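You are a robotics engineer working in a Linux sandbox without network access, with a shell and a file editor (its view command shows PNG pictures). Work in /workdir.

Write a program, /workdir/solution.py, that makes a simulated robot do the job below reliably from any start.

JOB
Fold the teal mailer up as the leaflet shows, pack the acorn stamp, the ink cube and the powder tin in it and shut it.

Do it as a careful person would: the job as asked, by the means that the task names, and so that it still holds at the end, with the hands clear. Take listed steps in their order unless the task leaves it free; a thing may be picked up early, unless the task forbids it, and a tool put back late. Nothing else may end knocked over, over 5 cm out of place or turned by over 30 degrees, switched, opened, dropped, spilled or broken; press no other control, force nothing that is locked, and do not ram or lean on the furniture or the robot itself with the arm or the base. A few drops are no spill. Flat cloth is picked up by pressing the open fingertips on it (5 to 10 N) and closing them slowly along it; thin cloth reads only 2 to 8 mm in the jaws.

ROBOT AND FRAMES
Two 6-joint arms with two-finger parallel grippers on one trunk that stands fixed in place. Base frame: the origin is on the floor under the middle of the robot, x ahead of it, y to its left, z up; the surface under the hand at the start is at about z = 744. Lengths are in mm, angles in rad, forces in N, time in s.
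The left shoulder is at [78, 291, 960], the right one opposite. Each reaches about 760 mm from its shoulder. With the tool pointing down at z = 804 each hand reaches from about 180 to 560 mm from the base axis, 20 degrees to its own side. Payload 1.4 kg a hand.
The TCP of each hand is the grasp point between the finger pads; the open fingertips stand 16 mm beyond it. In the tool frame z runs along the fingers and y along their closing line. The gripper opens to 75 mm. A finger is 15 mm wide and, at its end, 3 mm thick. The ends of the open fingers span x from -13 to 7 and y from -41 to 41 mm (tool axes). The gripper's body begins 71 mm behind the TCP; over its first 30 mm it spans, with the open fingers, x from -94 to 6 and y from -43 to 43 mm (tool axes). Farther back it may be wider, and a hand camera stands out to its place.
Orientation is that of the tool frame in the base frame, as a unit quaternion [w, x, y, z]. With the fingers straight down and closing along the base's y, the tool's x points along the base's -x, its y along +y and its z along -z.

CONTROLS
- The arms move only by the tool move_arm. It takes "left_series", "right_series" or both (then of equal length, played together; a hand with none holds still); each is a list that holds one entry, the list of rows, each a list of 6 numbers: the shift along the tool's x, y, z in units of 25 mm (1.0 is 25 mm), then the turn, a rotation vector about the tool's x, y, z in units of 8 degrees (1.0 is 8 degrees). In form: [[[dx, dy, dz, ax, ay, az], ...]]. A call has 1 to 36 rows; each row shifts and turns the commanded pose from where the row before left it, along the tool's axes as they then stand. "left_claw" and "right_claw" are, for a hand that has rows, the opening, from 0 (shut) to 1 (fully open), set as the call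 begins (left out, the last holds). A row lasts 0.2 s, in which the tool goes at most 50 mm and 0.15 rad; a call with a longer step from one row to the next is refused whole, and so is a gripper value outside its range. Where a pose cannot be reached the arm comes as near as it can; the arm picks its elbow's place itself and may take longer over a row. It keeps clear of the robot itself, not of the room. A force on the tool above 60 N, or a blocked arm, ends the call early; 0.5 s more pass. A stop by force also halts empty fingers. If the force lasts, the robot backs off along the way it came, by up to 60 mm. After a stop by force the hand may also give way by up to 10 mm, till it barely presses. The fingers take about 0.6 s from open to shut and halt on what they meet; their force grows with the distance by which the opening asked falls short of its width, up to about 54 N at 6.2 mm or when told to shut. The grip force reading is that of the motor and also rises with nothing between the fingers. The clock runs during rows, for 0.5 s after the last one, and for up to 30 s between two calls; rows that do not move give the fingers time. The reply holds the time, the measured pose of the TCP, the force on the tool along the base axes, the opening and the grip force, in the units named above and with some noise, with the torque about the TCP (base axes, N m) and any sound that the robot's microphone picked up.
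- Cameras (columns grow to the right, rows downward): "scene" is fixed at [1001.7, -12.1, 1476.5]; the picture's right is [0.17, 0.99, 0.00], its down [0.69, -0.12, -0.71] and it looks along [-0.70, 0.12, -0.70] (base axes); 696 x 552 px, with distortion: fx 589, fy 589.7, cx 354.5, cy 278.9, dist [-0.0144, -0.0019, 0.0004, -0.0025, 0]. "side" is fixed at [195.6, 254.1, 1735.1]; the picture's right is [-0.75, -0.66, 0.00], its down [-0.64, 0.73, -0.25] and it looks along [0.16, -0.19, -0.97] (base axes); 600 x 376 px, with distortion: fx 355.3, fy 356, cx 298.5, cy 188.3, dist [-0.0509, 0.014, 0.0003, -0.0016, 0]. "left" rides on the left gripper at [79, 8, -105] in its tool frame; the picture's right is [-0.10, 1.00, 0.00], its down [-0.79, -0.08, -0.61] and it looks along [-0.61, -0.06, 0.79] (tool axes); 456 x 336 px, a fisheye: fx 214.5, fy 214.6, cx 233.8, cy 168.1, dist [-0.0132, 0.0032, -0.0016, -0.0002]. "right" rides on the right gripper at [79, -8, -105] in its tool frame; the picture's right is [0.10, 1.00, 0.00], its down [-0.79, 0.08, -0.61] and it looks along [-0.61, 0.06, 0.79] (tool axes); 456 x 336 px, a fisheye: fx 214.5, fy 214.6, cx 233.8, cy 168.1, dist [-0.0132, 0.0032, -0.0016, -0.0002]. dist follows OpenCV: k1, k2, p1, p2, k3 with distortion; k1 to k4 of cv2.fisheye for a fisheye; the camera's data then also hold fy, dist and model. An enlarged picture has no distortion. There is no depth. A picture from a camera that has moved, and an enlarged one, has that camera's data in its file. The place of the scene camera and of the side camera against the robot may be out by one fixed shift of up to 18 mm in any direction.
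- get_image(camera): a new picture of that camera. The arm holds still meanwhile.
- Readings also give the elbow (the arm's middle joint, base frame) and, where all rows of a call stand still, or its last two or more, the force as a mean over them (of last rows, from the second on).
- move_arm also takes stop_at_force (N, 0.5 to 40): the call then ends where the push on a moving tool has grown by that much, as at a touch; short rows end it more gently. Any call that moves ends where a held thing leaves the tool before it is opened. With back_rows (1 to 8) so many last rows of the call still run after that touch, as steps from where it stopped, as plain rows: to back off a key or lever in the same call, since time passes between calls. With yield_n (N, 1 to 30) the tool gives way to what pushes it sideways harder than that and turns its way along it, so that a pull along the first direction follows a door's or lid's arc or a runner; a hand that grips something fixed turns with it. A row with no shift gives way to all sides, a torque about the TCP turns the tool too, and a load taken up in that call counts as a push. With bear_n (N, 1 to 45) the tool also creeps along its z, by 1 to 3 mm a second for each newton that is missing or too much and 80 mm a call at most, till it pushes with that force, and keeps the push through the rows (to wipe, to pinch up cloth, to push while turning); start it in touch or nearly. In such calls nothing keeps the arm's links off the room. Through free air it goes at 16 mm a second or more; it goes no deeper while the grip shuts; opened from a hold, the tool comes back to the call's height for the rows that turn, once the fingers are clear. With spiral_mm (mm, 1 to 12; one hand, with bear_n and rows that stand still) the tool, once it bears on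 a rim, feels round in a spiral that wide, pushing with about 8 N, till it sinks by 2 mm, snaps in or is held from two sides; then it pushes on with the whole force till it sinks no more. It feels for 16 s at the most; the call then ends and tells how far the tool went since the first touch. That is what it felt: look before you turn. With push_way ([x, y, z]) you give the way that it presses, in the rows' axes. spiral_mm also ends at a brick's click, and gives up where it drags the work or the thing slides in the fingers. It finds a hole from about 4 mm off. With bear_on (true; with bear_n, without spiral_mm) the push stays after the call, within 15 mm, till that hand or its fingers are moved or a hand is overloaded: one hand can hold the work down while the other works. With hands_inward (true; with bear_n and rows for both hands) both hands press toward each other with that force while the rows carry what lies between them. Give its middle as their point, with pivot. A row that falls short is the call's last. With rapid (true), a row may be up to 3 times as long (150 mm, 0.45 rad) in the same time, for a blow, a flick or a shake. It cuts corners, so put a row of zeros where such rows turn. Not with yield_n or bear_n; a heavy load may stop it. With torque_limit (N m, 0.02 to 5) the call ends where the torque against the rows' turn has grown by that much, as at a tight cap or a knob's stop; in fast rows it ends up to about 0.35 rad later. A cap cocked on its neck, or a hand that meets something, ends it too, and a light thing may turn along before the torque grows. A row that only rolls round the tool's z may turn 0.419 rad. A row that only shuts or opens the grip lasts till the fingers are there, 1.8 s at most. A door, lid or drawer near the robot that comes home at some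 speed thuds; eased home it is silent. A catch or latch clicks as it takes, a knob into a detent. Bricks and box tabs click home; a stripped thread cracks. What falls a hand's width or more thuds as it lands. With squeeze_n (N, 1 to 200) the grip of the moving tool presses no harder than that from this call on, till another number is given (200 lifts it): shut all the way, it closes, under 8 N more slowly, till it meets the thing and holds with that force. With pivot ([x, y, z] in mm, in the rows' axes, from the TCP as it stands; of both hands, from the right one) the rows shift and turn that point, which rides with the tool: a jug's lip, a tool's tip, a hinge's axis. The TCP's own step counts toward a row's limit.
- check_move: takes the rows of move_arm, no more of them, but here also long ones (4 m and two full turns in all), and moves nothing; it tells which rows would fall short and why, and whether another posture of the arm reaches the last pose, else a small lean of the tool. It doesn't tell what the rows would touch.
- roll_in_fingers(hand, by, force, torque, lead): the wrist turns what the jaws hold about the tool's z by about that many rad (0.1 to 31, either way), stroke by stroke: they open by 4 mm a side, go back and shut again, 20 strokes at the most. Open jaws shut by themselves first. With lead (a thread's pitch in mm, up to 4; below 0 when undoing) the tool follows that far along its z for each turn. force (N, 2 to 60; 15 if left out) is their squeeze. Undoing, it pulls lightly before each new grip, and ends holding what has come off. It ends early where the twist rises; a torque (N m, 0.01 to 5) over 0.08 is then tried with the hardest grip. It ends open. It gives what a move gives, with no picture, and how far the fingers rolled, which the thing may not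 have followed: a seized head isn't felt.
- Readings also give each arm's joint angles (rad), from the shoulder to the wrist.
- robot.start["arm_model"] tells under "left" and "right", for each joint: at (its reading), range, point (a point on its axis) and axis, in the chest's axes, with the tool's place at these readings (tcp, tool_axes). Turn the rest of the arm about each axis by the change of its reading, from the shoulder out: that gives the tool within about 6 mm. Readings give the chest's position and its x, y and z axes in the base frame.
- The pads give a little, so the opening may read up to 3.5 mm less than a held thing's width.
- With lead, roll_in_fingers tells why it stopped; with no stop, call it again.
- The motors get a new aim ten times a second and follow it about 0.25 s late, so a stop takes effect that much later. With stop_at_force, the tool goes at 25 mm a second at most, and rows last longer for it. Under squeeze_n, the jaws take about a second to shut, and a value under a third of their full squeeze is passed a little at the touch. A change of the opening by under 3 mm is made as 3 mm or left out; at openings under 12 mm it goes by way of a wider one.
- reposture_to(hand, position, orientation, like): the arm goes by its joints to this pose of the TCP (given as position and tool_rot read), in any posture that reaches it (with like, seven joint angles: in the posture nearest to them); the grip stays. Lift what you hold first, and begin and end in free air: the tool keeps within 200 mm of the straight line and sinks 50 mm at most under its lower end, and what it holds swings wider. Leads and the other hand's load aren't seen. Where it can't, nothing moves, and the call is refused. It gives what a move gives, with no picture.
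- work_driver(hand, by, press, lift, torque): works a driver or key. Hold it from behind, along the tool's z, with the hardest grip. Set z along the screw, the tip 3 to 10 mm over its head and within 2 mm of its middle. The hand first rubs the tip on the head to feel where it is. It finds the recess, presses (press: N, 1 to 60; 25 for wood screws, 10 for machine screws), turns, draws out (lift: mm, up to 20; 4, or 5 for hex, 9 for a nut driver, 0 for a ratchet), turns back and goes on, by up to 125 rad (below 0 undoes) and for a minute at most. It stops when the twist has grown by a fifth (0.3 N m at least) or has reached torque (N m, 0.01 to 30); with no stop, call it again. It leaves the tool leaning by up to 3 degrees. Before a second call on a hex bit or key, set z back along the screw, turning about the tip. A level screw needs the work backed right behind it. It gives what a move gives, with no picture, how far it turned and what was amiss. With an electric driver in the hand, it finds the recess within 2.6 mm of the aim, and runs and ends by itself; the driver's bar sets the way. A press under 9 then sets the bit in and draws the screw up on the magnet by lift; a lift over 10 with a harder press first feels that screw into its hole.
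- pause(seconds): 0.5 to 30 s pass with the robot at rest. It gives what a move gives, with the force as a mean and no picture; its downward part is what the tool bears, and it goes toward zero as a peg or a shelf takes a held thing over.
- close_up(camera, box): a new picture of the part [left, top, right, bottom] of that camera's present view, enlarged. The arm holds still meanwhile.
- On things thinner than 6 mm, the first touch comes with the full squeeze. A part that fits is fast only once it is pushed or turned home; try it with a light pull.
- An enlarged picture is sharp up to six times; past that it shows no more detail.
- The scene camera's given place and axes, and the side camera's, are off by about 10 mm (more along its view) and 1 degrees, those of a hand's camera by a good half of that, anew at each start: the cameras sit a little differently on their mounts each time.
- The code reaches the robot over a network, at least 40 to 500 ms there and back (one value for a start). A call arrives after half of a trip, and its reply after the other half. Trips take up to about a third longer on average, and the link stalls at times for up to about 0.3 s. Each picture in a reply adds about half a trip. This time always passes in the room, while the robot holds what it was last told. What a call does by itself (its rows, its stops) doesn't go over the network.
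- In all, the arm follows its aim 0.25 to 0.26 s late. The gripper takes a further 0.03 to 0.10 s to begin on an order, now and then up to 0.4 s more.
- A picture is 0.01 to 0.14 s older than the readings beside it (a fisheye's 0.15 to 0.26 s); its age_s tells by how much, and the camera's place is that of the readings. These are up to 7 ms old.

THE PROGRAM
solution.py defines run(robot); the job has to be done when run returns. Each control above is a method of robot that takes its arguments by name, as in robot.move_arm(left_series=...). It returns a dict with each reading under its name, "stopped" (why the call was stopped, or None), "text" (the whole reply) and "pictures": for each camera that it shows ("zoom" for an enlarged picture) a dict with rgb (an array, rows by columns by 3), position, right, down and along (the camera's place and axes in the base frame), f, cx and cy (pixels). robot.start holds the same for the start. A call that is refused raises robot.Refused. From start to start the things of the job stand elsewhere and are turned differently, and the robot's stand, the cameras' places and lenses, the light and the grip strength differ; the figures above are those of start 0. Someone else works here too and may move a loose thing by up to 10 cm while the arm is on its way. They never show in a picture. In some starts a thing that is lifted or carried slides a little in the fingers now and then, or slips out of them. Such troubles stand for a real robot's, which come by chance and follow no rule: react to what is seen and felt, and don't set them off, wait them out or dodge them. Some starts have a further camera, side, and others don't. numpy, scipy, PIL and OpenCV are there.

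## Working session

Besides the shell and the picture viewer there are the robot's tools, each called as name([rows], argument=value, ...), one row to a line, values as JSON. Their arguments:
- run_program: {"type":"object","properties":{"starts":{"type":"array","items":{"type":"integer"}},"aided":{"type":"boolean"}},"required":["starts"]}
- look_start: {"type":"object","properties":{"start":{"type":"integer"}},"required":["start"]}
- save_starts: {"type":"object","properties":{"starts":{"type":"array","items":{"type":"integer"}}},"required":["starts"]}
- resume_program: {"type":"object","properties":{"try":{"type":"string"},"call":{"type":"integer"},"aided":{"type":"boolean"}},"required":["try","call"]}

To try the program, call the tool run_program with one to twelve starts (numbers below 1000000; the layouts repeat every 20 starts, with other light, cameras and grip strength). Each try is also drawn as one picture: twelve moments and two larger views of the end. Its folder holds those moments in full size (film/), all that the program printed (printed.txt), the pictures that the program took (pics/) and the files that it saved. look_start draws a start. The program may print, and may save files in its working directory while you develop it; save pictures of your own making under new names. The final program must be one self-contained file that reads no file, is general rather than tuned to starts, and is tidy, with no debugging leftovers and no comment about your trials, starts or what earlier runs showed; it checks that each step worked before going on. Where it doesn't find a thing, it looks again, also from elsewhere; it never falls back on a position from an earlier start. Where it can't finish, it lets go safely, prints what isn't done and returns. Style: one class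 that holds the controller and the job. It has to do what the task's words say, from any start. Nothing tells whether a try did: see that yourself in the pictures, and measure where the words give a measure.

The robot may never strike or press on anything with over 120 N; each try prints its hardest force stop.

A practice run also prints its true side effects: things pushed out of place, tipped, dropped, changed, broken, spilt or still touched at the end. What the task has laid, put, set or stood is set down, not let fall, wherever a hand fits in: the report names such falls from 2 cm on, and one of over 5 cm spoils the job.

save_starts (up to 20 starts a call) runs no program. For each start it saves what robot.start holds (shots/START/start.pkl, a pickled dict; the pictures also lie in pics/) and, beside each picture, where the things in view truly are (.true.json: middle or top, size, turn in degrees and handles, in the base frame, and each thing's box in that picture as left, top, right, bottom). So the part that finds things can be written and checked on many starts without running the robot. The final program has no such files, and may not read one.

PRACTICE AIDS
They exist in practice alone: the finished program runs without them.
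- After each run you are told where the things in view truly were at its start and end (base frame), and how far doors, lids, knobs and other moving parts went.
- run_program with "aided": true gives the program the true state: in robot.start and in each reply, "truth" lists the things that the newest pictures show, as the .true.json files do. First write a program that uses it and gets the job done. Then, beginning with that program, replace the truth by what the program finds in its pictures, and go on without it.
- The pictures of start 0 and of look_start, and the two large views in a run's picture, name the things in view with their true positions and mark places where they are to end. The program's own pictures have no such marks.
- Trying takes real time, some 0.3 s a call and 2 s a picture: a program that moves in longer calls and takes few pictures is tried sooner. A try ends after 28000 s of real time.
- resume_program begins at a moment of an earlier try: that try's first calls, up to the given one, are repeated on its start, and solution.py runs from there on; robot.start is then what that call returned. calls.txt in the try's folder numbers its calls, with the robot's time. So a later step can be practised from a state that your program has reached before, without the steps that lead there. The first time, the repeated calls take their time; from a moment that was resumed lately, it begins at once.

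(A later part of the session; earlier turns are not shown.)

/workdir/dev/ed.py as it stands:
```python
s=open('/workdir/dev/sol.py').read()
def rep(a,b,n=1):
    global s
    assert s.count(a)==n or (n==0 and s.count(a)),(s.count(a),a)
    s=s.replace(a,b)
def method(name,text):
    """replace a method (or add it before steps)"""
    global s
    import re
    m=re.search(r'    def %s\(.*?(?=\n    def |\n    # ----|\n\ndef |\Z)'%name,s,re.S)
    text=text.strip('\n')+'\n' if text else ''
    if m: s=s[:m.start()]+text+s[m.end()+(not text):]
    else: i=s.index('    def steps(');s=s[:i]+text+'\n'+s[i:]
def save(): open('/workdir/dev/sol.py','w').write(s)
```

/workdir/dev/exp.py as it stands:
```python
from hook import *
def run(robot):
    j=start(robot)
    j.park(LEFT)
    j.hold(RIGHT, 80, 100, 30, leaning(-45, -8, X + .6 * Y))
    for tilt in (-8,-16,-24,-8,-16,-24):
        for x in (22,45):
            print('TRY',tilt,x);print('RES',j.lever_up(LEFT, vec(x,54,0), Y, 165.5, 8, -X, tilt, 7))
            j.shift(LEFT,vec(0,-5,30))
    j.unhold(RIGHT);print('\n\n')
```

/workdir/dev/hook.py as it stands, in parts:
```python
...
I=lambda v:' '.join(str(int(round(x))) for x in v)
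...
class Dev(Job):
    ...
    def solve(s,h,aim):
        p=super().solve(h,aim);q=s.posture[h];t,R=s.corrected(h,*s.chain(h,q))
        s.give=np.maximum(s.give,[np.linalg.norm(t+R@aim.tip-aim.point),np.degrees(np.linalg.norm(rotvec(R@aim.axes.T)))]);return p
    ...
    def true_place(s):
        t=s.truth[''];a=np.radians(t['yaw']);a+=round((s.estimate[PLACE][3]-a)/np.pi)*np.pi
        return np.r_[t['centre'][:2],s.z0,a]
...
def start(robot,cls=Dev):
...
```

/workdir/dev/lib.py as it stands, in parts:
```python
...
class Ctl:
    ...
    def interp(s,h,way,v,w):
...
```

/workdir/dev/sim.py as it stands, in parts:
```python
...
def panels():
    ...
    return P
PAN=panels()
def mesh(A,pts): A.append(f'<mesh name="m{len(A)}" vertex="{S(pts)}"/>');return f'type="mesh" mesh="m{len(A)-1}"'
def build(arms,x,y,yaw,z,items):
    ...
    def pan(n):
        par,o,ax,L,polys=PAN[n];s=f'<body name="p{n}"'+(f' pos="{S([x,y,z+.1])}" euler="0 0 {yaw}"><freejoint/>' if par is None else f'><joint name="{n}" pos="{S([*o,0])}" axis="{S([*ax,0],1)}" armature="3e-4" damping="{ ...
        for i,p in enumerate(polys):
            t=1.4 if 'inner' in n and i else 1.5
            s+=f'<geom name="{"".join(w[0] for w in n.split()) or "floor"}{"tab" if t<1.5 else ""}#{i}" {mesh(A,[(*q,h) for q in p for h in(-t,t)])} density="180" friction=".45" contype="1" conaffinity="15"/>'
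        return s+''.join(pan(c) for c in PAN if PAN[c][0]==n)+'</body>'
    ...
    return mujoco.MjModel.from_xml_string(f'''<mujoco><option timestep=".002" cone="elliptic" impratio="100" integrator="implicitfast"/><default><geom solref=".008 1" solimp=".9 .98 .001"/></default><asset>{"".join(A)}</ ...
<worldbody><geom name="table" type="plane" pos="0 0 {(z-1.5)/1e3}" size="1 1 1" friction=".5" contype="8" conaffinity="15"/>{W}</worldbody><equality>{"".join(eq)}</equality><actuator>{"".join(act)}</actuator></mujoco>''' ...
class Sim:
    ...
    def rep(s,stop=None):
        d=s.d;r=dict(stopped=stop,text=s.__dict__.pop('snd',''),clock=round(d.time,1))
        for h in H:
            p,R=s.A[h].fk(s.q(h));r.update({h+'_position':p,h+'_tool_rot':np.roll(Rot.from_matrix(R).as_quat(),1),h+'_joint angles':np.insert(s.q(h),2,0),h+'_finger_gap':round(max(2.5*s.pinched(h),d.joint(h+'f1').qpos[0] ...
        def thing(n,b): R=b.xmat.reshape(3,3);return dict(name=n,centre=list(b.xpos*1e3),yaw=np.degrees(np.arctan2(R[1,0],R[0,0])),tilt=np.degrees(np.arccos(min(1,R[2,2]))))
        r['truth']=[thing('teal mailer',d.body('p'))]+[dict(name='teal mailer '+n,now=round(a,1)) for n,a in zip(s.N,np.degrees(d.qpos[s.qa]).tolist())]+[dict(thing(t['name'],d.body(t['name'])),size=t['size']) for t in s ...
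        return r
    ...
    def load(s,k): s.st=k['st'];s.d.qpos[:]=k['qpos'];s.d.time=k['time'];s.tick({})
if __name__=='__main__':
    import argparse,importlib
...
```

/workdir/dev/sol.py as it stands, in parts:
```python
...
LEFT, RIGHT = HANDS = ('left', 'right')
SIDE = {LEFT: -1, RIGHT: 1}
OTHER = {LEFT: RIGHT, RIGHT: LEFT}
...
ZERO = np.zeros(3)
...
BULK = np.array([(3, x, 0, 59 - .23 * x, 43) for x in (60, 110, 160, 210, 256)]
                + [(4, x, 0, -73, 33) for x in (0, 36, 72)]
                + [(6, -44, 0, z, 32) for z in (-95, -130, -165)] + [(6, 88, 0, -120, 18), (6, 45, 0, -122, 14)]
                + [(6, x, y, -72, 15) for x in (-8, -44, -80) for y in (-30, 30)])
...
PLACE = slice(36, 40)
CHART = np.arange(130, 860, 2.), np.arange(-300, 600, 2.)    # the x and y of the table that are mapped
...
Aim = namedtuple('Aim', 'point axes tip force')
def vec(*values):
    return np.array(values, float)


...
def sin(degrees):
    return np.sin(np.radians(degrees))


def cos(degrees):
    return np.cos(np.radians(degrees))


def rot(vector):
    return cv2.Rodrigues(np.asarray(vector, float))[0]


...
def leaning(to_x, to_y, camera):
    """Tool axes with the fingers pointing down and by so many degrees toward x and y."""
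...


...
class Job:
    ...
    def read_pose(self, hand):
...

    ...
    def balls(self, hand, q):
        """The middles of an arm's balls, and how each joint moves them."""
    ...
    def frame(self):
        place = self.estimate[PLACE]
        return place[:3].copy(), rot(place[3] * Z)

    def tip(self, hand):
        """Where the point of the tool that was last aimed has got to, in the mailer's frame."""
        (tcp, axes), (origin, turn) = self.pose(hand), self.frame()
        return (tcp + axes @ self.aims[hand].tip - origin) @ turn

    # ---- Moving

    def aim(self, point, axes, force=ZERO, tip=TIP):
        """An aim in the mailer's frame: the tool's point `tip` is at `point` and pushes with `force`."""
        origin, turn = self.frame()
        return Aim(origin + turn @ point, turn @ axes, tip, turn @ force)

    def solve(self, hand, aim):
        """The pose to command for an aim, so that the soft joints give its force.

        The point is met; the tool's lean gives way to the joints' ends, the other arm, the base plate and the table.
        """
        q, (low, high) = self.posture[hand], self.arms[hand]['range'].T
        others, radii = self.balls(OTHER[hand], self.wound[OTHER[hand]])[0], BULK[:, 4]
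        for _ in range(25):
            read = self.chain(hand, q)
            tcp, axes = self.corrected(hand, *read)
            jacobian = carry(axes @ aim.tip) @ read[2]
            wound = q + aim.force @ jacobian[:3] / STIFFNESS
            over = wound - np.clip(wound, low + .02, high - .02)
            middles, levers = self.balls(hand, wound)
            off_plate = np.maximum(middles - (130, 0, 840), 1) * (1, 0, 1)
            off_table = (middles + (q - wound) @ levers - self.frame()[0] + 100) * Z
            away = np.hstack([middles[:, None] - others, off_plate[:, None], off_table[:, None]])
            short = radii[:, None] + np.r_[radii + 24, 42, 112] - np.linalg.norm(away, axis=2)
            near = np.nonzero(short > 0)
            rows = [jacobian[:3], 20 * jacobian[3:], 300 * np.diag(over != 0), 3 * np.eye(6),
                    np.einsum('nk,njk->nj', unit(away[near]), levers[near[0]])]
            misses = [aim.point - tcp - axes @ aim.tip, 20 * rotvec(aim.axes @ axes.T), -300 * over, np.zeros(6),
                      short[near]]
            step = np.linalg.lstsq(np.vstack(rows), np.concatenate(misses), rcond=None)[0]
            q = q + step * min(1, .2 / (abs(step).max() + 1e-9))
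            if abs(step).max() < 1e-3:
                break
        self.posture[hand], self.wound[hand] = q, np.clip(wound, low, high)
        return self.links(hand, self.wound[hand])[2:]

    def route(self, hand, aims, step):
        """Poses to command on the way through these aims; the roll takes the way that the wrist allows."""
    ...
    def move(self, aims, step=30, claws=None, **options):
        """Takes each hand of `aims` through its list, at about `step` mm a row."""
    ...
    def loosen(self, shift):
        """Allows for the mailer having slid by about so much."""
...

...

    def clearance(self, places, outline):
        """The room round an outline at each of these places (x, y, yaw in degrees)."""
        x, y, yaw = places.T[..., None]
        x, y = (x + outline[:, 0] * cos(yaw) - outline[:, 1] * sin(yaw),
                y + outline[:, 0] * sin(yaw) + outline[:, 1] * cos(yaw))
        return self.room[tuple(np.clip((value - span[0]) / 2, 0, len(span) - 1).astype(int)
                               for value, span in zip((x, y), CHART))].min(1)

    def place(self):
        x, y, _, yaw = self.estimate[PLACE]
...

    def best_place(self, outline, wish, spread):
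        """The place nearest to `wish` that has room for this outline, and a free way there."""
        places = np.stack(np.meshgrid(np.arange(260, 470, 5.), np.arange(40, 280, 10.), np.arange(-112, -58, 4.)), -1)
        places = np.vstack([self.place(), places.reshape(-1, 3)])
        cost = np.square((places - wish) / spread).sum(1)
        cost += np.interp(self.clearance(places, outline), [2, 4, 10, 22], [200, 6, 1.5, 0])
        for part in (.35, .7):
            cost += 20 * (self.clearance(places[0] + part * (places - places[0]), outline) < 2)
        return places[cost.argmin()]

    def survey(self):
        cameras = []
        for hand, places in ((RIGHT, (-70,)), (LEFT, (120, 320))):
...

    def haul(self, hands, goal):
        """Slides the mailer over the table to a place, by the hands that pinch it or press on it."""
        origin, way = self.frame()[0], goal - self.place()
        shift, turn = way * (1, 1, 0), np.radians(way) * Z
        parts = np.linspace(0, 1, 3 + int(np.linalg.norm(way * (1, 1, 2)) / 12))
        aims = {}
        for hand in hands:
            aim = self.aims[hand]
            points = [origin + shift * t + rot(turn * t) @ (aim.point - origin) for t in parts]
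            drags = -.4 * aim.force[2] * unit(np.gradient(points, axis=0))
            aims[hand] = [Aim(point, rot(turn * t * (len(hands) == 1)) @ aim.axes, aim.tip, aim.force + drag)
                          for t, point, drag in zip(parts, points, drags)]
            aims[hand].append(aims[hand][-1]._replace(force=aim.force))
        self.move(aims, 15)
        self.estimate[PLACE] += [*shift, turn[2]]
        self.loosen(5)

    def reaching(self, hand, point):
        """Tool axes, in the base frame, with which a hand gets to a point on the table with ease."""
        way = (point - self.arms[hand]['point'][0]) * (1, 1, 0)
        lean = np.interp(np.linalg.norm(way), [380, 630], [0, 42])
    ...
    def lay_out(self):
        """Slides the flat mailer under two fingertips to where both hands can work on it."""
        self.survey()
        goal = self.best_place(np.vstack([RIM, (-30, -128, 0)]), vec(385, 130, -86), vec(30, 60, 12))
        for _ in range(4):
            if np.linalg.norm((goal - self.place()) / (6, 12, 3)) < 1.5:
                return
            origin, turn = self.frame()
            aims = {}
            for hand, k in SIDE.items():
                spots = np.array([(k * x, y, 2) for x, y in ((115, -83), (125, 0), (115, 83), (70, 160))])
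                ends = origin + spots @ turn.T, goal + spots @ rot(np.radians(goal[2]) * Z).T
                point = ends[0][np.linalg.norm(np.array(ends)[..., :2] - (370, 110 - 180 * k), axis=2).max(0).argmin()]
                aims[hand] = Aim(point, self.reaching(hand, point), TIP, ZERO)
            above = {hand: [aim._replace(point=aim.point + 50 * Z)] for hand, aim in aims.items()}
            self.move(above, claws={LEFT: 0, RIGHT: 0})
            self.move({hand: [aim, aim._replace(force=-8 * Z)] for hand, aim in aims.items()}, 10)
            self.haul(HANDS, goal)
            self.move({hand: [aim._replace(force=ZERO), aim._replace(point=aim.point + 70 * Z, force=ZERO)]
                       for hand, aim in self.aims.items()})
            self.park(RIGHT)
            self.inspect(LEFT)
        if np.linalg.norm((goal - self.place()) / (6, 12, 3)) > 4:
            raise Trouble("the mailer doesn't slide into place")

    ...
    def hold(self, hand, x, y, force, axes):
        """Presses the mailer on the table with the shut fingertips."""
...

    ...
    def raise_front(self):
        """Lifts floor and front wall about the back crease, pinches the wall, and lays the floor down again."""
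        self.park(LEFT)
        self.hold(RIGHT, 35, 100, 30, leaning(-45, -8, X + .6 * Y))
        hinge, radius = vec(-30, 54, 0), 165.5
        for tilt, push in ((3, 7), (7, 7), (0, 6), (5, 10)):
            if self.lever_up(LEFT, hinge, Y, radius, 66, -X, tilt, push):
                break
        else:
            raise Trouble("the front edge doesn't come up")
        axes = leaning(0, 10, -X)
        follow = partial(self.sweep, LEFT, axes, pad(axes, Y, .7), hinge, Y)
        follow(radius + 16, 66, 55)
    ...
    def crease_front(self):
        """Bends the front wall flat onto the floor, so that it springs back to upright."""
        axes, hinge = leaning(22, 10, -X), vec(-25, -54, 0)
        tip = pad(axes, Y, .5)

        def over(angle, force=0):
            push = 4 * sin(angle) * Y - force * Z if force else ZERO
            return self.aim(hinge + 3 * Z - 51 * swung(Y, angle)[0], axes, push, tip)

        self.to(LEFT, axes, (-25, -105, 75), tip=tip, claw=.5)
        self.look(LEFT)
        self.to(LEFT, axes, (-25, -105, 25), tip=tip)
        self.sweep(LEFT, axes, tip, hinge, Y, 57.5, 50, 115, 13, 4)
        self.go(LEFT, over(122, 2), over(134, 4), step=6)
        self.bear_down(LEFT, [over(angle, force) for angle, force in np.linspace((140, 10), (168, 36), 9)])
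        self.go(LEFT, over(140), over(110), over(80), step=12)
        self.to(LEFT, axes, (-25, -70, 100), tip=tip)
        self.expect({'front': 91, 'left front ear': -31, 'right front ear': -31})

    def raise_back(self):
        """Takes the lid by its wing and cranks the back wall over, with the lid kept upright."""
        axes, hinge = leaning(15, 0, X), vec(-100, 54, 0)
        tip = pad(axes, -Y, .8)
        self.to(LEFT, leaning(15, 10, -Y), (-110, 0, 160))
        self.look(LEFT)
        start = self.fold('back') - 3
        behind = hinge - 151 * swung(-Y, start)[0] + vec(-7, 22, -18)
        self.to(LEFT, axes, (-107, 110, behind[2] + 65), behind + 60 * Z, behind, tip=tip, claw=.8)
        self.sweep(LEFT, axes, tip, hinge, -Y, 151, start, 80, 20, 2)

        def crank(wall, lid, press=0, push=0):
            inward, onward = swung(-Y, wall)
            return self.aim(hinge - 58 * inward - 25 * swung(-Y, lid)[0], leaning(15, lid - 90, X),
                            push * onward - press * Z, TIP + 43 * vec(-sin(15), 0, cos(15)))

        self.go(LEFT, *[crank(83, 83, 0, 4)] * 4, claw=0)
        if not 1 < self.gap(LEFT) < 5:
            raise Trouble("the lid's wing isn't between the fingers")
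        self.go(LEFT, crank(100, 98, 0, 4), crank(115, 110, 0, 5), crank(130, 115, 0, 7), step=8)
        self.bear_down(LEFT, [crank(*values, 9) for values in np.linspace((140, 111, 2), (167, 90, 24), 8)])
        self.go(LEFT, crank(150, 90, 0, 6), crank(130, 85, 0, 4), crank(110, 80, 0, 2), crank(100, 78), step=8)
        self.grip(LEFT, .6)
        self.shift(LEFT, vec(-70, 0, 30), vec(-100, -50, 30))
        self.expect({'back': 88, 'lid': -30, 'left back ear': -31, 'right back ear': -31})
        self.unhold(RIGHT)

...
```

```bash
cd /workdir/dev; cp sol.py sol_65.py
echo 'from hook import *
def run(robot): play(start(robot))' > exp.py
python - <<'E'
from ed import *
rep("""            off_plate = np.maximum(middles - (130, 0, 840), 1) * (1, 0, 1)""","""            off_plate = np.maximum(middles - (140, 0, 850), 1) * (1, 0, 1)""")
rep("np.r_[radii + 24, 42, 112]","np.r_[radii + 24, 38, 112]")
method('clearance','''
    def laid(self, places, points):
        """The x and y of these points of the mailer at each of these places (x, y, yaw in degrees)."""
        (x, y, yaw), (right, back) = places.T[..., None], np.transpose(points)[:2]
        return x + right * cos(yaw) - back * sin(yaw), y + right * sin(yaw) + back * cos(yaw)

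    def clearance(self, places, outline):
        return self.room[tuple(np.clip((value - span[0]) / 2, 0, len(span) - 1).astype(int)
                               for value, span in zip(self.laid(places, outline), CHART))].min(1)
''')
method('best_place','''
    def best_place(self, outline, wish, spread):
        """The place nearest to `wish` that has room for this outline and for the hand in front, and a free way there."""
        places = np.stack(np.meshgrid(np.arange(260, 470, 5.), np.arange(40, 280, 10.), np.arange(-112, -54, 4.)), -1)
        places = np.vstack([self.place(), places.reshape(-1, 3)])
        cost = np.square((places - wish) / spread).sum(1)
        cost += np.square(np.maximum(0, (238, 165) - self.laid(places, [(55, -111), (-218, -35)])[0]) / 7).sum(1)
        cost += np.interp(self.clearance(places, outline), [2, 4, 10, 22], [400, 25, 5, 0])
        for part in (.35, .7):
            cost += 40 * (self.clearance(places[0] + part * (places - places[0]), outline) < 2)
        return places[cost.argmin()]
''')
method('haul','''
    def haul(self, hands, goal):
        """Slides the mailer over the table to a place, by the hands that pinch it or press on it."""
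        origin, way = self.frame()[0], goal - self.place()
        shift, turn = way * (1, 1, 0), np.radians(way) * Z
        parts = np.linspace(0, 1, 3 + int(np.linalg.norm(way * (1, 1, 2)) / 12))
        before = {hand: self.lag(hand) for hand in hands}
        self.move({hand: [aim._replace(point=origin + shift * t + rot(turn * t) @ (aim.point - origin),
                                       axes=rot(turn * t * (len(hands) == 1)) @ aim.axes) for t in parts]
                   for hand, aim in self.aims.items() if hand in hands}, 15)
        ends = {hand: self.aims[hand] for hand in hands}
        for _ in range(3):
            lags = {hand: (self.lag(hand) - before[hand]) * (1, 1, 0) for hand in hands}
            if max(map(np.linalg.norm, lags.values())) < 3:
                break
            self.move({hand: [self.aims[hand]._replace(point=self.aims[hand].point + .8 * lag)] for hand, lag in lags.items()}, 8)
        self.move({hand: [aim] for hand, aim in ends.items()}, 10)
        self.estimate[PLACE] += [*shift, turn[2]]
        self.loosen(5)
''')
rep('''    # ---- Moving
''','''    def lag(self, hand):
        """What is missing from there to the aim, in the base frame."""
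        origin, turn = self.frame()
        return self.aims[hand].point - origin - turn @ self.tip(hand)

    # ---- Moving
''')
rep("(-30, -128, 0)]), vec(385, 130, -86), vec(30, 60, 12))","(55, -128, 0)]), vec(380, 130, -84), vec(30, 60, 12))")
rep("self.hold(RIGHT, 35, 100, 30, leaning(-45, -8, X + .6 * Y))","self.hold(RIGHT, 80, 98, 30, leaning(-50, -8, X + .6 * Y))")
rep("hinge, radius = vec(-30, 54, 0), 165.5","hinge, radius = vec(55, 54, 0), 165.5")
rep("axes, hinge = leaning(22, 10, -X), vec(-25, -54, 0)","axes, hinge = leaning(22, 10, -X), vec(50, -54, 0)")
rep("(-25, -105, 75)","(50, -105, 75)");rep("(-25, -105, 25)","(50, -105, 25)");rep("(-25, -70, 100)","(50, -70, 100)")
rep("crank(100, 98, 0, 4), crank(115, 110, 0, 5), crank(130, 115, 0, 7)","crank(90, 90, 7, 4), crank(102, 99, 9, 3), crank(115, 110, 9, 3), crank(130, 115, 6, 5)")
save()
s=open('sim.py').read()
s=s.replace('density="180" friction=".45"','density="180" friction="{MU}"').replace('size="1 1 1" friction=".5"','size="1 1 1" friction="{MU}"').replace("PAN=panels()","PAN=panels();MU=os.environ.get('MU','.45')")
open('sim.py','w').write(s)
E
(STAY=1 MU=.25 ./s -p 290,190,-64 -t 4 > /tmp/o.txt &  MU=.25 ./s -t 4 > /tmp/o2.txt; wait); sed -n '/^== 2/,$p' /tmp/o.txt;  sed -n '/^== 2/,$p' /tmp/o2.txt | grep -E 'GIVE|yaw|!|FAIL'
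```

```text
== 2 raise the front wall, from call 3
 832 R 81 97 6 e 1 -1 -1 F 1 1 30 g2 |  {Rpad-/bw:27 Rpad+/bw:3}
 796 L 56 -111 -1 e 1 0 0 F 0 -8 1 g53 |  {Lpad+/fw:7 Lpad-/table:2 Lpad-/fw:3}
 801 L 49 -102 45 e -6 3 0 F 2 -7 -1 g53 GIVE 2 10 | fw=3 bw=14 X=294 Y=196 Z=751 yaw=-66 tilt=15 {!ARM4-2}
 801 L 52 -12 150 e -3 1 0 F -2 -6 4 g53 GIVE 1 11 | bw=63 X=321 Y=208 Z=786 tilt=63 {!ARM4-2}
 805 L 52 -16 162 e 0 2 0 F -3 0 -1 g52 | fw=-1 bw=25 X=297 Y=198 Z=760 tilt=25
 845 L 54 -125 48 e -1 0 1 F -1 1 2 g52 GIVE 0 8 | bw=23 Z=758 tilt=23 {!ARM4-1 !ARM4-2}
 846 L 58 -2 132 e 3 -2 1 F -1 -6 1 g53 GIVE 2 10 | fw=5 bw=66 X=323 Y=209 Z=787 tilt=67 {Lpad-/fw:5 Rbody/row:1}
 852 L 58 7 130 e 3 1 0 F 3 -2 -1 g4 | fw=11 {Lpad-/fw:26 Lpad+/fw:30 !ARM4-2}
 855 L 57 -26 99 e 2 8 2 F 1 1 1 g4 GIVE 0 8 | fw=45 bw=38 X=308 Y=202 Z=771 tilt=39 {Lfin+/fw:12 Lfin-/fw:10}
 856 R 80 99 7 e 0 1 0 F 0 -8 1 g0 | X=304 yaw=-64
 856 GIVE 0 5 | 
 857 GIVE 0 16 | 
 858 L 58 -50 32 e 3 4 1 F 1 1 3 g5 | fw=89 bw=26 row=2 X=294 Y=193 Z=740 tilt=2 {rfe/row:3}
   place 290 190 -64 -> 380 130 -84 room [99.]
 725 L 121 -14 33 e -6 1 2 F -6 1 1 g4 GIVE 7 11 | fw=87 X=379 Y=140 yaw=-84 {Lj5/Rfin+:5 !ARM4-6}
 733 L 126 -6 31 e -8 7 0 F 0 0 5 g4 GIVE 1 13 | fw=84 row=0 X=398 Y=133 Z=737 yaw=-90 tilt=0 {!ARM4-6}
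 733 L 134 -13 33 e -9 1 2 F -8 1 1 g2 GIVE 3 14 | fw=86 row=2 X=387 Y=128 Z=740 yaw=-85 tilt=2 {Lj5/Rfin+:6 !ARM4-6}
 733 L 143 -10 33 e -9 1 2 F -6 0 -1 g2 GIVE 2 17 | fw=82 row=0 X=396 Y=120 Z=738 {!ARM4-6}
 734 L 131 -11 33 e 4 3 2 F 0 0 1 g3 GIVE 1 16 | X=389 Y=131 tilt=0
 863 R 134 -19 149 e 4 1 -1 F 0 3 0 g0 GIVE 3 37 | Y=133 {Lbody/Rpad-:2}
 864 R 136 -1 90 e 1 -1 0 F 1 3 0 g0 GIVE 2 28 | Y=131
 864 R 137 -1 2 e 2 -1 -2 F 0 1 39 g2 | rwt=2 {Rpad+/row:37 Rpad-/row:5}
 865 L 59 -66 31 e 4 1 3 F -1 -2 5 g4 | fw=65 row=4 Z=744 tilt=4 {rfe/row:3}
 866 L 56 -67 28 e 1 0 0 F 0 -1 0 g38 | fw=59 row=0 Z=737 tilt=0
   fw=59 bw=26 rwt=2 X=390 Y=131 Z=737 yaw=-85
== 3 crease the front wall, from call 35
 882 L 53 -42 42 e 3 -5 1 F 0 -8 5 g38 | fw=108 {Lpad-/fw:6}
 883 L 51 -31 39 e 1 -13 -1 F 1 -8 6 g38 | fw=120 X=394
 821 L 52 -24 34 e 2 -9 -2 F 2 -5 8 g38 | fw=132
 821 L 52 -21 30 e 2 -8 -3 F 2 -4 9 g38 | fw=139 {floor/lfe:1 floor/rfe:2 lfe/low:1 rfe/row:1}
 821 L 52 -19 27 e 2 -7 -3 F 3 -3 11 g38 | fw=144 lfe=-2 rfe=-2 {floor/lfe:7 floor/rfe:7}
 821 L 52 -17 25 e 2 -7 -4 F 3 -3 14 g38 | fw=149 lfe=-5 rfe=-5 {floor/lfe:18 floor/rfe:18}
 821 L 51 -15 22 e 1 -7 -4 F 3 -3 17 g38 | fw=153 lfe=-11 rfe=-11
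 821 L 51 -13 17 e 1 -7 -5 F 4 -1 16 g37 | fw=160 lfe=-24 rfe=-24
 821 L 51 -12 13 e 1 -6 -7 F 5 0 15 g37 | fw=167 lfe=-35 rfe=-35
 821 L 51 -11 7 e 1 -6 -10 F 6 1 12 g37 | fw=176 lfe=-55 rfe=-55
 821 L 51 -11 5 e 1 -7 -9 F 6 1 17 g37 | fw=178 lfe=-59 rfe=-59
 885 L 49 -63 53 e -1 -1 -1 F 0 3 -1 g38 | fw=92 lfe=-48 rfe=-48
   fw=92 bw=25 lfe=-48 rfe=-48 rwt=2 X=394 Y=131 Z=737 yaw=-86
== 4 raise the back wall, from call 51
 897 L -108 216 41 e -1 0 2 F -1 1 1 g60 | bw=21 {Lpad+/llw:1}
 898 L -102 85 129 e -2 3 1 F -2 5 2 g60 | bw=74 l=7 llw=2 {Lpad-/llw:3}
 905 L -104 53 84 e -4 -11 1 F -3 3 2 g2 | bw=76 l=4 llw=-4 X=382 Y=128 yaw=-82 {Lpad-/llw:47 Lpad+/llw:39}
 908 L -103 23 77 e -3 16 10 F -3 3 14 g2 | bw=78 l=40 X=374 Y=126 yaw=-79
 821 L -104 25 74 e -4 24 13 F -4 7 17 g2 | bw=68 l=47 llw=-6 X=369 Y=124 yaw=-77 {Lfin+/llw:10 Lfin-/llw:10}
 821 L -109 20 64 e -9 20 6 F -2 6 14 g2 | bw=48 l=64 llw=-11 X=355 Y=119 yaw=-72
 821 L -120 -27 39 e -20 -25 -17 F -6 2 8 g2 | bw=16 l=85 llw=-29 X=319 Y=105 yaw=-57
 821 L -123 -38 33 e -23 -36 -19 F -6 1 8 g3 | fw=90 bw=10 llw=-33 X=311 Y=101 yaw=-54 {Lfin-/llw:30}
 821 L -126 -39 29 e -26 -36 -20 F -4 1 7 g4 | bw=6 l=87
 821 L -129 -37 24 e -29 -34 -21 F -4 0 7 g4 | bw=2
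 821 L -131 -35 23 e -31 -32 -19 F -5 -1 14 g4 | bw=0
 821 L -135 -34 22 e -35 -31 -16 F -6 -1 24 g4 | l=83
 910 L -111 37 79 e -11 -12 -3 F -2 -2 -1 g2 | bw=36 l=42 llw=-17 rbe=2 row=6 X=351 Y=121 Z=747 yaw=-70 tilt=6
 911 L -101 48 81 e -1 -1 0 F 0 0 0 g45 | bw=34 llw=-13 rbe=0 row=0 Z=737 tilt=0
 914 R 136 -3 4 e 1 0 0 F 1 0 1 g0 | Y=123
   fw=90 bw=34 l=41 llw=-13 lfe=-47 rfe=-47 X=352 Y=123 Z=737 yaw=-70
OK to 4 call 70 clock 128.4
real 26
 801 L 52 -103 43 e -3 2 -1 F 2 -6 0 g53 | fw=3 bw=14 X=379 Y=124 Z=751 tilt=15 {!ARM4-2}
 801 L 53 -12 150 e -2 2 0 F -3 -7 4 g53 GIVE 3 11 | bw=63 X=409 Y=127 Z=786 yaw=-86 tilt=64 {!ARM4-2}
 845 L 54 -125 49 e -1 0 1 F -1 1 1 g52 | bw=23 Z=759 tilt=24 {Lpad+/fw:0 !ARM4-2}
 846 L 58 -2 132 e 3 -2 1 F -1 -6 1 g53 GIVE 2 6 | fw=5 bw=66 X=411 Y=127 Z=787 tilt=67 {Lpad-/fw:4 Rbody/row:1 !ARM4-2}
 852 L 58 5 129 e 3 -1 -1 F 0 -1 -4 g4 | fw=9 bw=64 {Lpad-/fw:33 Lpad+/fw:37 Lfin-/fw:19 !ARM4-2}
 855 L 58 -27 99 e 3 7 2 F 0 1 2 g4 GIVE 1 9 | fw=43 bw=38 X=394 Y=124 Z=771 tilt=39 {Lfin+/fw:11}
 857 R 248 49 137 e -2 1 0 F -1 3 0 g0 GIVE 0 10 | Z=773
 858 L 58 -49 32 e 3 5 1 F 0 0 2 g3 | fw=89 bw=26 row=2 X=380 Y=121 Z=740 yaw=-84 tilt=2
 863 GIVE 6 52 | 
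 864 R 122 -12 134 e -13 -12 44 F 3 -6 15 g0 GIVE 4 49 | X=374 Y=142 yaw=-82 {Lj5/Rfin+:2 Lbody/Rpad+:15 Lbody/Rpad-:2 !ARM4-8}
 864 R 109 -17 120 e -26 -17 104 F 20 -1 36 g0 GIVE 1 13 | fw=97 rbe=3 row=6 X=331 Y=176 Z=747 yaw=-78 tilt=6 {Lbody/Rpad-:15 Lj5/Rbody:20 rfe/row:19}
 864 R 139 -5 2 e 4 -5 -2 F 1 1 42 g2 GIVE 1 12 | fw=91 rbe=0 row=0 rwt=2 X=369 Y=146 Z=737 yaw=-83 tilt=0 {Rpad+/row:38 Rpad-/row:5 !ARM4-2}
   fw=59 bw=25 rwt=2 X=372 Y=147 Z=737 yaw=-83
 883 L 50 -30 39 e 0 -11 -1 F 0 -8 7 g38 | fw=120 X=379 yaw=-86
   fw=92 bw=25 lfe=-48 rfe=-48 rwt=2 X=379 Y=148 Z=737 yaw=-86
 905 L -103 53 84 e -3 -11 1 F -2 3 2 g2 | bw=76 l=5 llw=-4 X=366 Y=145 yaw=-81 {Lpad-/llw:38 Lpad+/llw:37}
 908 L -102 23 77 e -2 17 10 F -1 3 15 g3 | l=42 X=357 Y=143 yaw=-78
 821 L -104 24 72 e -4 23 12 F -4 5 15 g2 | bw=64 l=51 llw=-7 X=350 Y=140 yaw=-75 {Lfin-/llw:8 Lfin+/llw:6}
 821 L -114 3 54 e -14 3 -4 F -5 5 10 g2 | fw=90 bw=34 l=75 llw=-18 X=324 Y=131 yaw=-65
 821 L -119 -33 38 e -19 -31 -18 F -6 1 8 g2 | bw=15 l=85 llw=-30 X=299 Y=119 yaw=-55
 821 L -121 -39 33 e -21 -37 -19 F -5 1 8 g4 | bw=10 llw=-33 X=295 Y=117 yaw=-53
 910 L -110 39 78 e -10 -10 -3 F -2 -2 -1 g4 | bw=36 l=41 llw=-17 row=5 X=336 Y=139 Z=747 yaw=-70 tilt=6
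   fw=90 bw=33 l=41 llw=-13 lfe=-47 rfe=-47 X=337 Y=140 Z=737 yaw=-69
```

```bash
cd /workdir/dev; cat > t_k.py <<'E'
"""kinematic try-out helper"""
from sim import Sim
from hook import *
def make(p):
    r=Sim(*p);j=start(r);j.estimate[PLACE]=j.true_place();return j
def put(j,h,aim,alone=False,show=False):
    if alone: j.wound[OTHER[h]]=j.posture[OTHER[h]]=np.array([-SIDE[OTHER[h]]*1.5,*j.arms[OTHER[h]]['at'][1:]])*[np.sign(j.arms[OTHER[h]]['axis'][0][2]),1,1,1,1,1]
    j.posture[h]=j.arms[h]['at'];j.aims[h]=Aim(*j.read_pose(h),ZERO,ZERO);j.route(h,[aim],30);j.give=np.zeros(2);j.solve(h,aim)
    o,Q=j.frame();B={k:j.balls(k,j.wound[k])[0] for k in HANDS}
    D=np.linalg.norm(B[LEFT][:,None]-B[RIGHT],axis=2)-BULK[:,4]-BULK[:,4:];i=np.unravel_index(D.argmin(),D.shape)
    if show: print('  ',h,np.degrees(j.wound[h]).round(),[I((B[h][k]-o)@Q) for k in(0,4,5,7,10,11)])
    return f'give {I(j.give)} gap {D.min():.0f} {i[0]}-{i[1]}'
if __name__=='__main__':
  for p in((374,121,-84),(290,190,-64)):
    j=make(p)
    for x,l,cam in((80,-50,X+.6*Y),(80,-45,X+.6*Y),(80,-45,X),(80,-55,X+.3*Y),(125,-45,X+.3*Y)):
        print(p,x,l,cam,put(j,RIGHT,j.aim((x,98,6),leaning(l,-8,cam),-30*Z),1,1),'|',put(j,LEFT,j.aim((55,-85,0),leaning(0,3,-X),7*Y),0,x==125),'|',put(j,LEFT,j.aim((55,14,150),leaning(0,3,-X),7*Y)))
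E
python t_k.py
```

```text
   right [ 29.  62.  80.  35.  58. -96.] ['255 -56 347', '205 62 192', '208 54 267', '236 -11 262', '203 63 119', '275 118 12']
(374, 121, -84) 80 -50 [1.  0.6 0. ] give 0 2 gap 613 0-0 | give 0 0 gap 30 7-3 | give 0 1 gap 24 18-5
   right [ 30.  63.  75.  40.  60. -95.] ['250 -55 346', '194 70 199', '196 65 274', '226 -1 271', '193 70 126', '270 122 21']
(374, 121, -84) 80 -45 [1.  0.6 0. ] give 0 0 gap 608 0-0 | give 0 0 gap 33 7-3 | give 1 7 gap 23 18-5
   right [ 30.  71.  58.  45.  60. -58.] ['248 -42 325', '185 103 201', '189 93 275', '218 27 268', '182 106 128', '275 82 27']
(374, 121, -84) 80 -45 [1. 0. 0.] give 0 0 gap 615 0-0 | give 0 0 gap 43 7-2 | give 0 8 gap 24 18-3
   right [ 30.  63.  75.  36.  59. -80.] ['251 -55 347', '195 69 198', '199 60 273', '228 -6 266', '193 73 126', '279 98 19']
(374, 121, -84) 80 -55 [1.  0.3 0. ] give 0 9 gap 609 0-0 | give 0 0 gap 32 7-3 | give 0 5 gap 24 18-5
   right [ 25.  63.  73.  42.  59. -85.] ['276 -45 349', '229 88 205', '231 84 280', '255 16 279', '229 87 132', '317 108 26']
   left [ 51.  38. 109.  27.  98. -35.] ['5 -153 423', '99 -92 256', '103 -89 186', '163 -50 193', '103 -89 183', '-28 -78 138']
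(374, 121, -84) 125 -45 [1.  0.3 0. ] give 0 0 gap 635 0-0 | give 0 0 gap 58 18-18 | give 0 0 gap 38 7-5
   right [  42.   76.   50.   55.   57. -107.] ['244 -86 304', '200 72 188', '200 70 262', '220 1 264', '201 67 114', '269 124 7']
(290, 190, -64) 80 -50 [1.  0.6 0. ] give 0 1 gap 541 11-17 | give 0 0 gap 29 7-2 | give 0 0 gap 24 18-5
   right [  43.   79.   42.   61.   59. -105.] ['238 -86 297', '188 80 196', '188 79 270', '209 11 273', '189 74 122', '264 128 17']
(290, 190, -64) 80 -45 [1.  0.6 0. ] give 0 0 gap 531 11-17 | give 0 0 gap 28 7-2 | give 1 10 gap 19 18-5
   right [ 43.  82.  36.  57.  60. -63.] ['238 -86 288', '187 86 197', '190 76 271', '210 8 264', '185 89 123', '275 63 20']
(290, 190, -64) 80 -45 [1. 0. 0.] give 3 3 gap 530 11-18 | give 0 0 gap 25 7-1 | give 1 8 gap 23 18-5
   right [ 43.  78.  45.  56.  58. -90.] ['239 -87 301', '190 77 195', '191 72 269', '212 3 268', '190 75 121', '275 102 13']
(290, 190, -64) 80 -55 [1.  0.3 0. ] give 0 8 gap 534 11-17 | give 0 0 gap 28 7-2 | give 1 9 gap 23 18-5
   right [ 38.  82.  34.  66.  59. -94.] ['264 -79 289', '226 97 201', '226 98 275', '241 27 278', '227 90 127', '313 113 20']
   left [ 52.  29. 126.  23.  99. -14.] ['16 -111 435', '101 -92 254', '101 -92 184', '171 -77 187', '101 -92 182', '-31 -81 137']
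(290, 190, -64) 125 -45 [1.  0.3 0. ] give 0 1 gap 567 11-17 | give 0 0 gap 47 7-1 | give 0 0 gap 30 7-6
```

```bash
cd /workdir/dev; cat t_sv.py; python - <<'E'
from ed import *
rep("(55, -111)","(40, -111)");rep("(55, -128, 0)","(40, -128, 0)")
save()
E
```

```text
from relook import *
ims=[]
for f in sorted(glob.glob('/workdir/runs/061*/data.pkl')):
    st,D=pickle.load(open(f,'rb'));j=revive(st);C=[]
    for i in (2,3,4,8):
        k,raw,a=load(f[:-8]+f'look{i:03d}.pkl');j.readings=k.readings;C.append(j.develop(j.placed(raw,a[0])))
    for _,c,j.readings in D[:3]: C.append(j.develop(c))
    t0=time.time();j.chart(C)
    flat=np.vstack([RIM,[(x,-128,0) for x in range(-45,-10,5)]]);up=np.clip(RIM,(-300,-70,0),(300,195,0))
    a=j.best_place(flat,vec(380,140,-84),vec(30,60,12));p0=j.place();j.estimate[PLACE][[0,1,3]]=a*[1,1,np.pi/180];b=j.best_place(up,vec(378,130,-84),vec(15,50,8))
    print(f,I(p0),'|',I(a),j.clearance(a[None],flat),I(b),j.clearance(b[None],up),time.time()-t0)
    im=cv2.cvtColor(np.clip(j.room*8,0,200).astype('u1'),cv2.COLOR_GRAY2BGR)
    for p,o,c in((p0,RIM,(255,0,0)),(a,flat,(0,0,255)),(b,up,(0,160,0))):
        for q in o@rot(np.radians(p[2])*Z).T+p: cv2.circle(im,(int(q[1]+300)//2,int(q[0]-130)//2),0,c,1)
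    ims.append(np.ascontiguousarray(im[::-1,::-1]))
sheet([cv2.resize(i,None,fx=.8,fy=.8,interpolation=cv2.INTER_AREA) for i in ims],4)
```

```bash
cd /workdir/dev; sed -i 's/for x in range(-45,-10,5)/for x in (40,)/' t_sv.py; python t_sv.py | cut -c19-
```

```text
96 -> 405 140 -84 room [24.]
84 -> 380 130 -84 room [34.]
start23/data.pkl 431 107 -96 | 405 140 -84 [24.] 380 130 -84 [34.] 2.8506205081939697
64 -> 290 200 -56 room [12.]
56 -> 345 240 -84 room [20.4]
start24/data.pkl 244 172 -64 | 290 200 -56 [12.] 345 240 -84 [20.4] 2.2186925411224365
122 -> 425 140 -84 room [22.4]
84 -> 380 130 -88 room [24.]
start25/data.pkl 444 137 -122 | 425 140 -84 [22.4] 380 130 -88 [24.] 2.072068929672241
55 -> 335 170 -72 room [18.8]
72 -> 385 160 -84 room [23.2]
start27/data.pkl 291 282 -55 | 335 170 -72 [18.8] 385 160 -84 [23.2] 2.3728020191192627
36 -> 400 240 -96 room [20.8]
96 -> 365 210 -92 room [21.6]
start29/data.pkl 404 278 -36 | 400 240 -96 [20.8] 365 210 -92 [21.6] 2.386014223098755
60 -> 460 170 -88 room [22.]
88 -> 400 130 -96 room [20.]
start31/data.pkl 503 142 -60 | 460 170 -88 [22.] 400 130 -96 [20.] 2.388350009918213
121 -> 405 120 -88 room [22.4]
88 -> 380 130 -84 room [30.]
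start37/data.pkl 411 114 -121 | 405 120 -88 [22.4] 380 130 -84 [30.] 2.548408031463623
```

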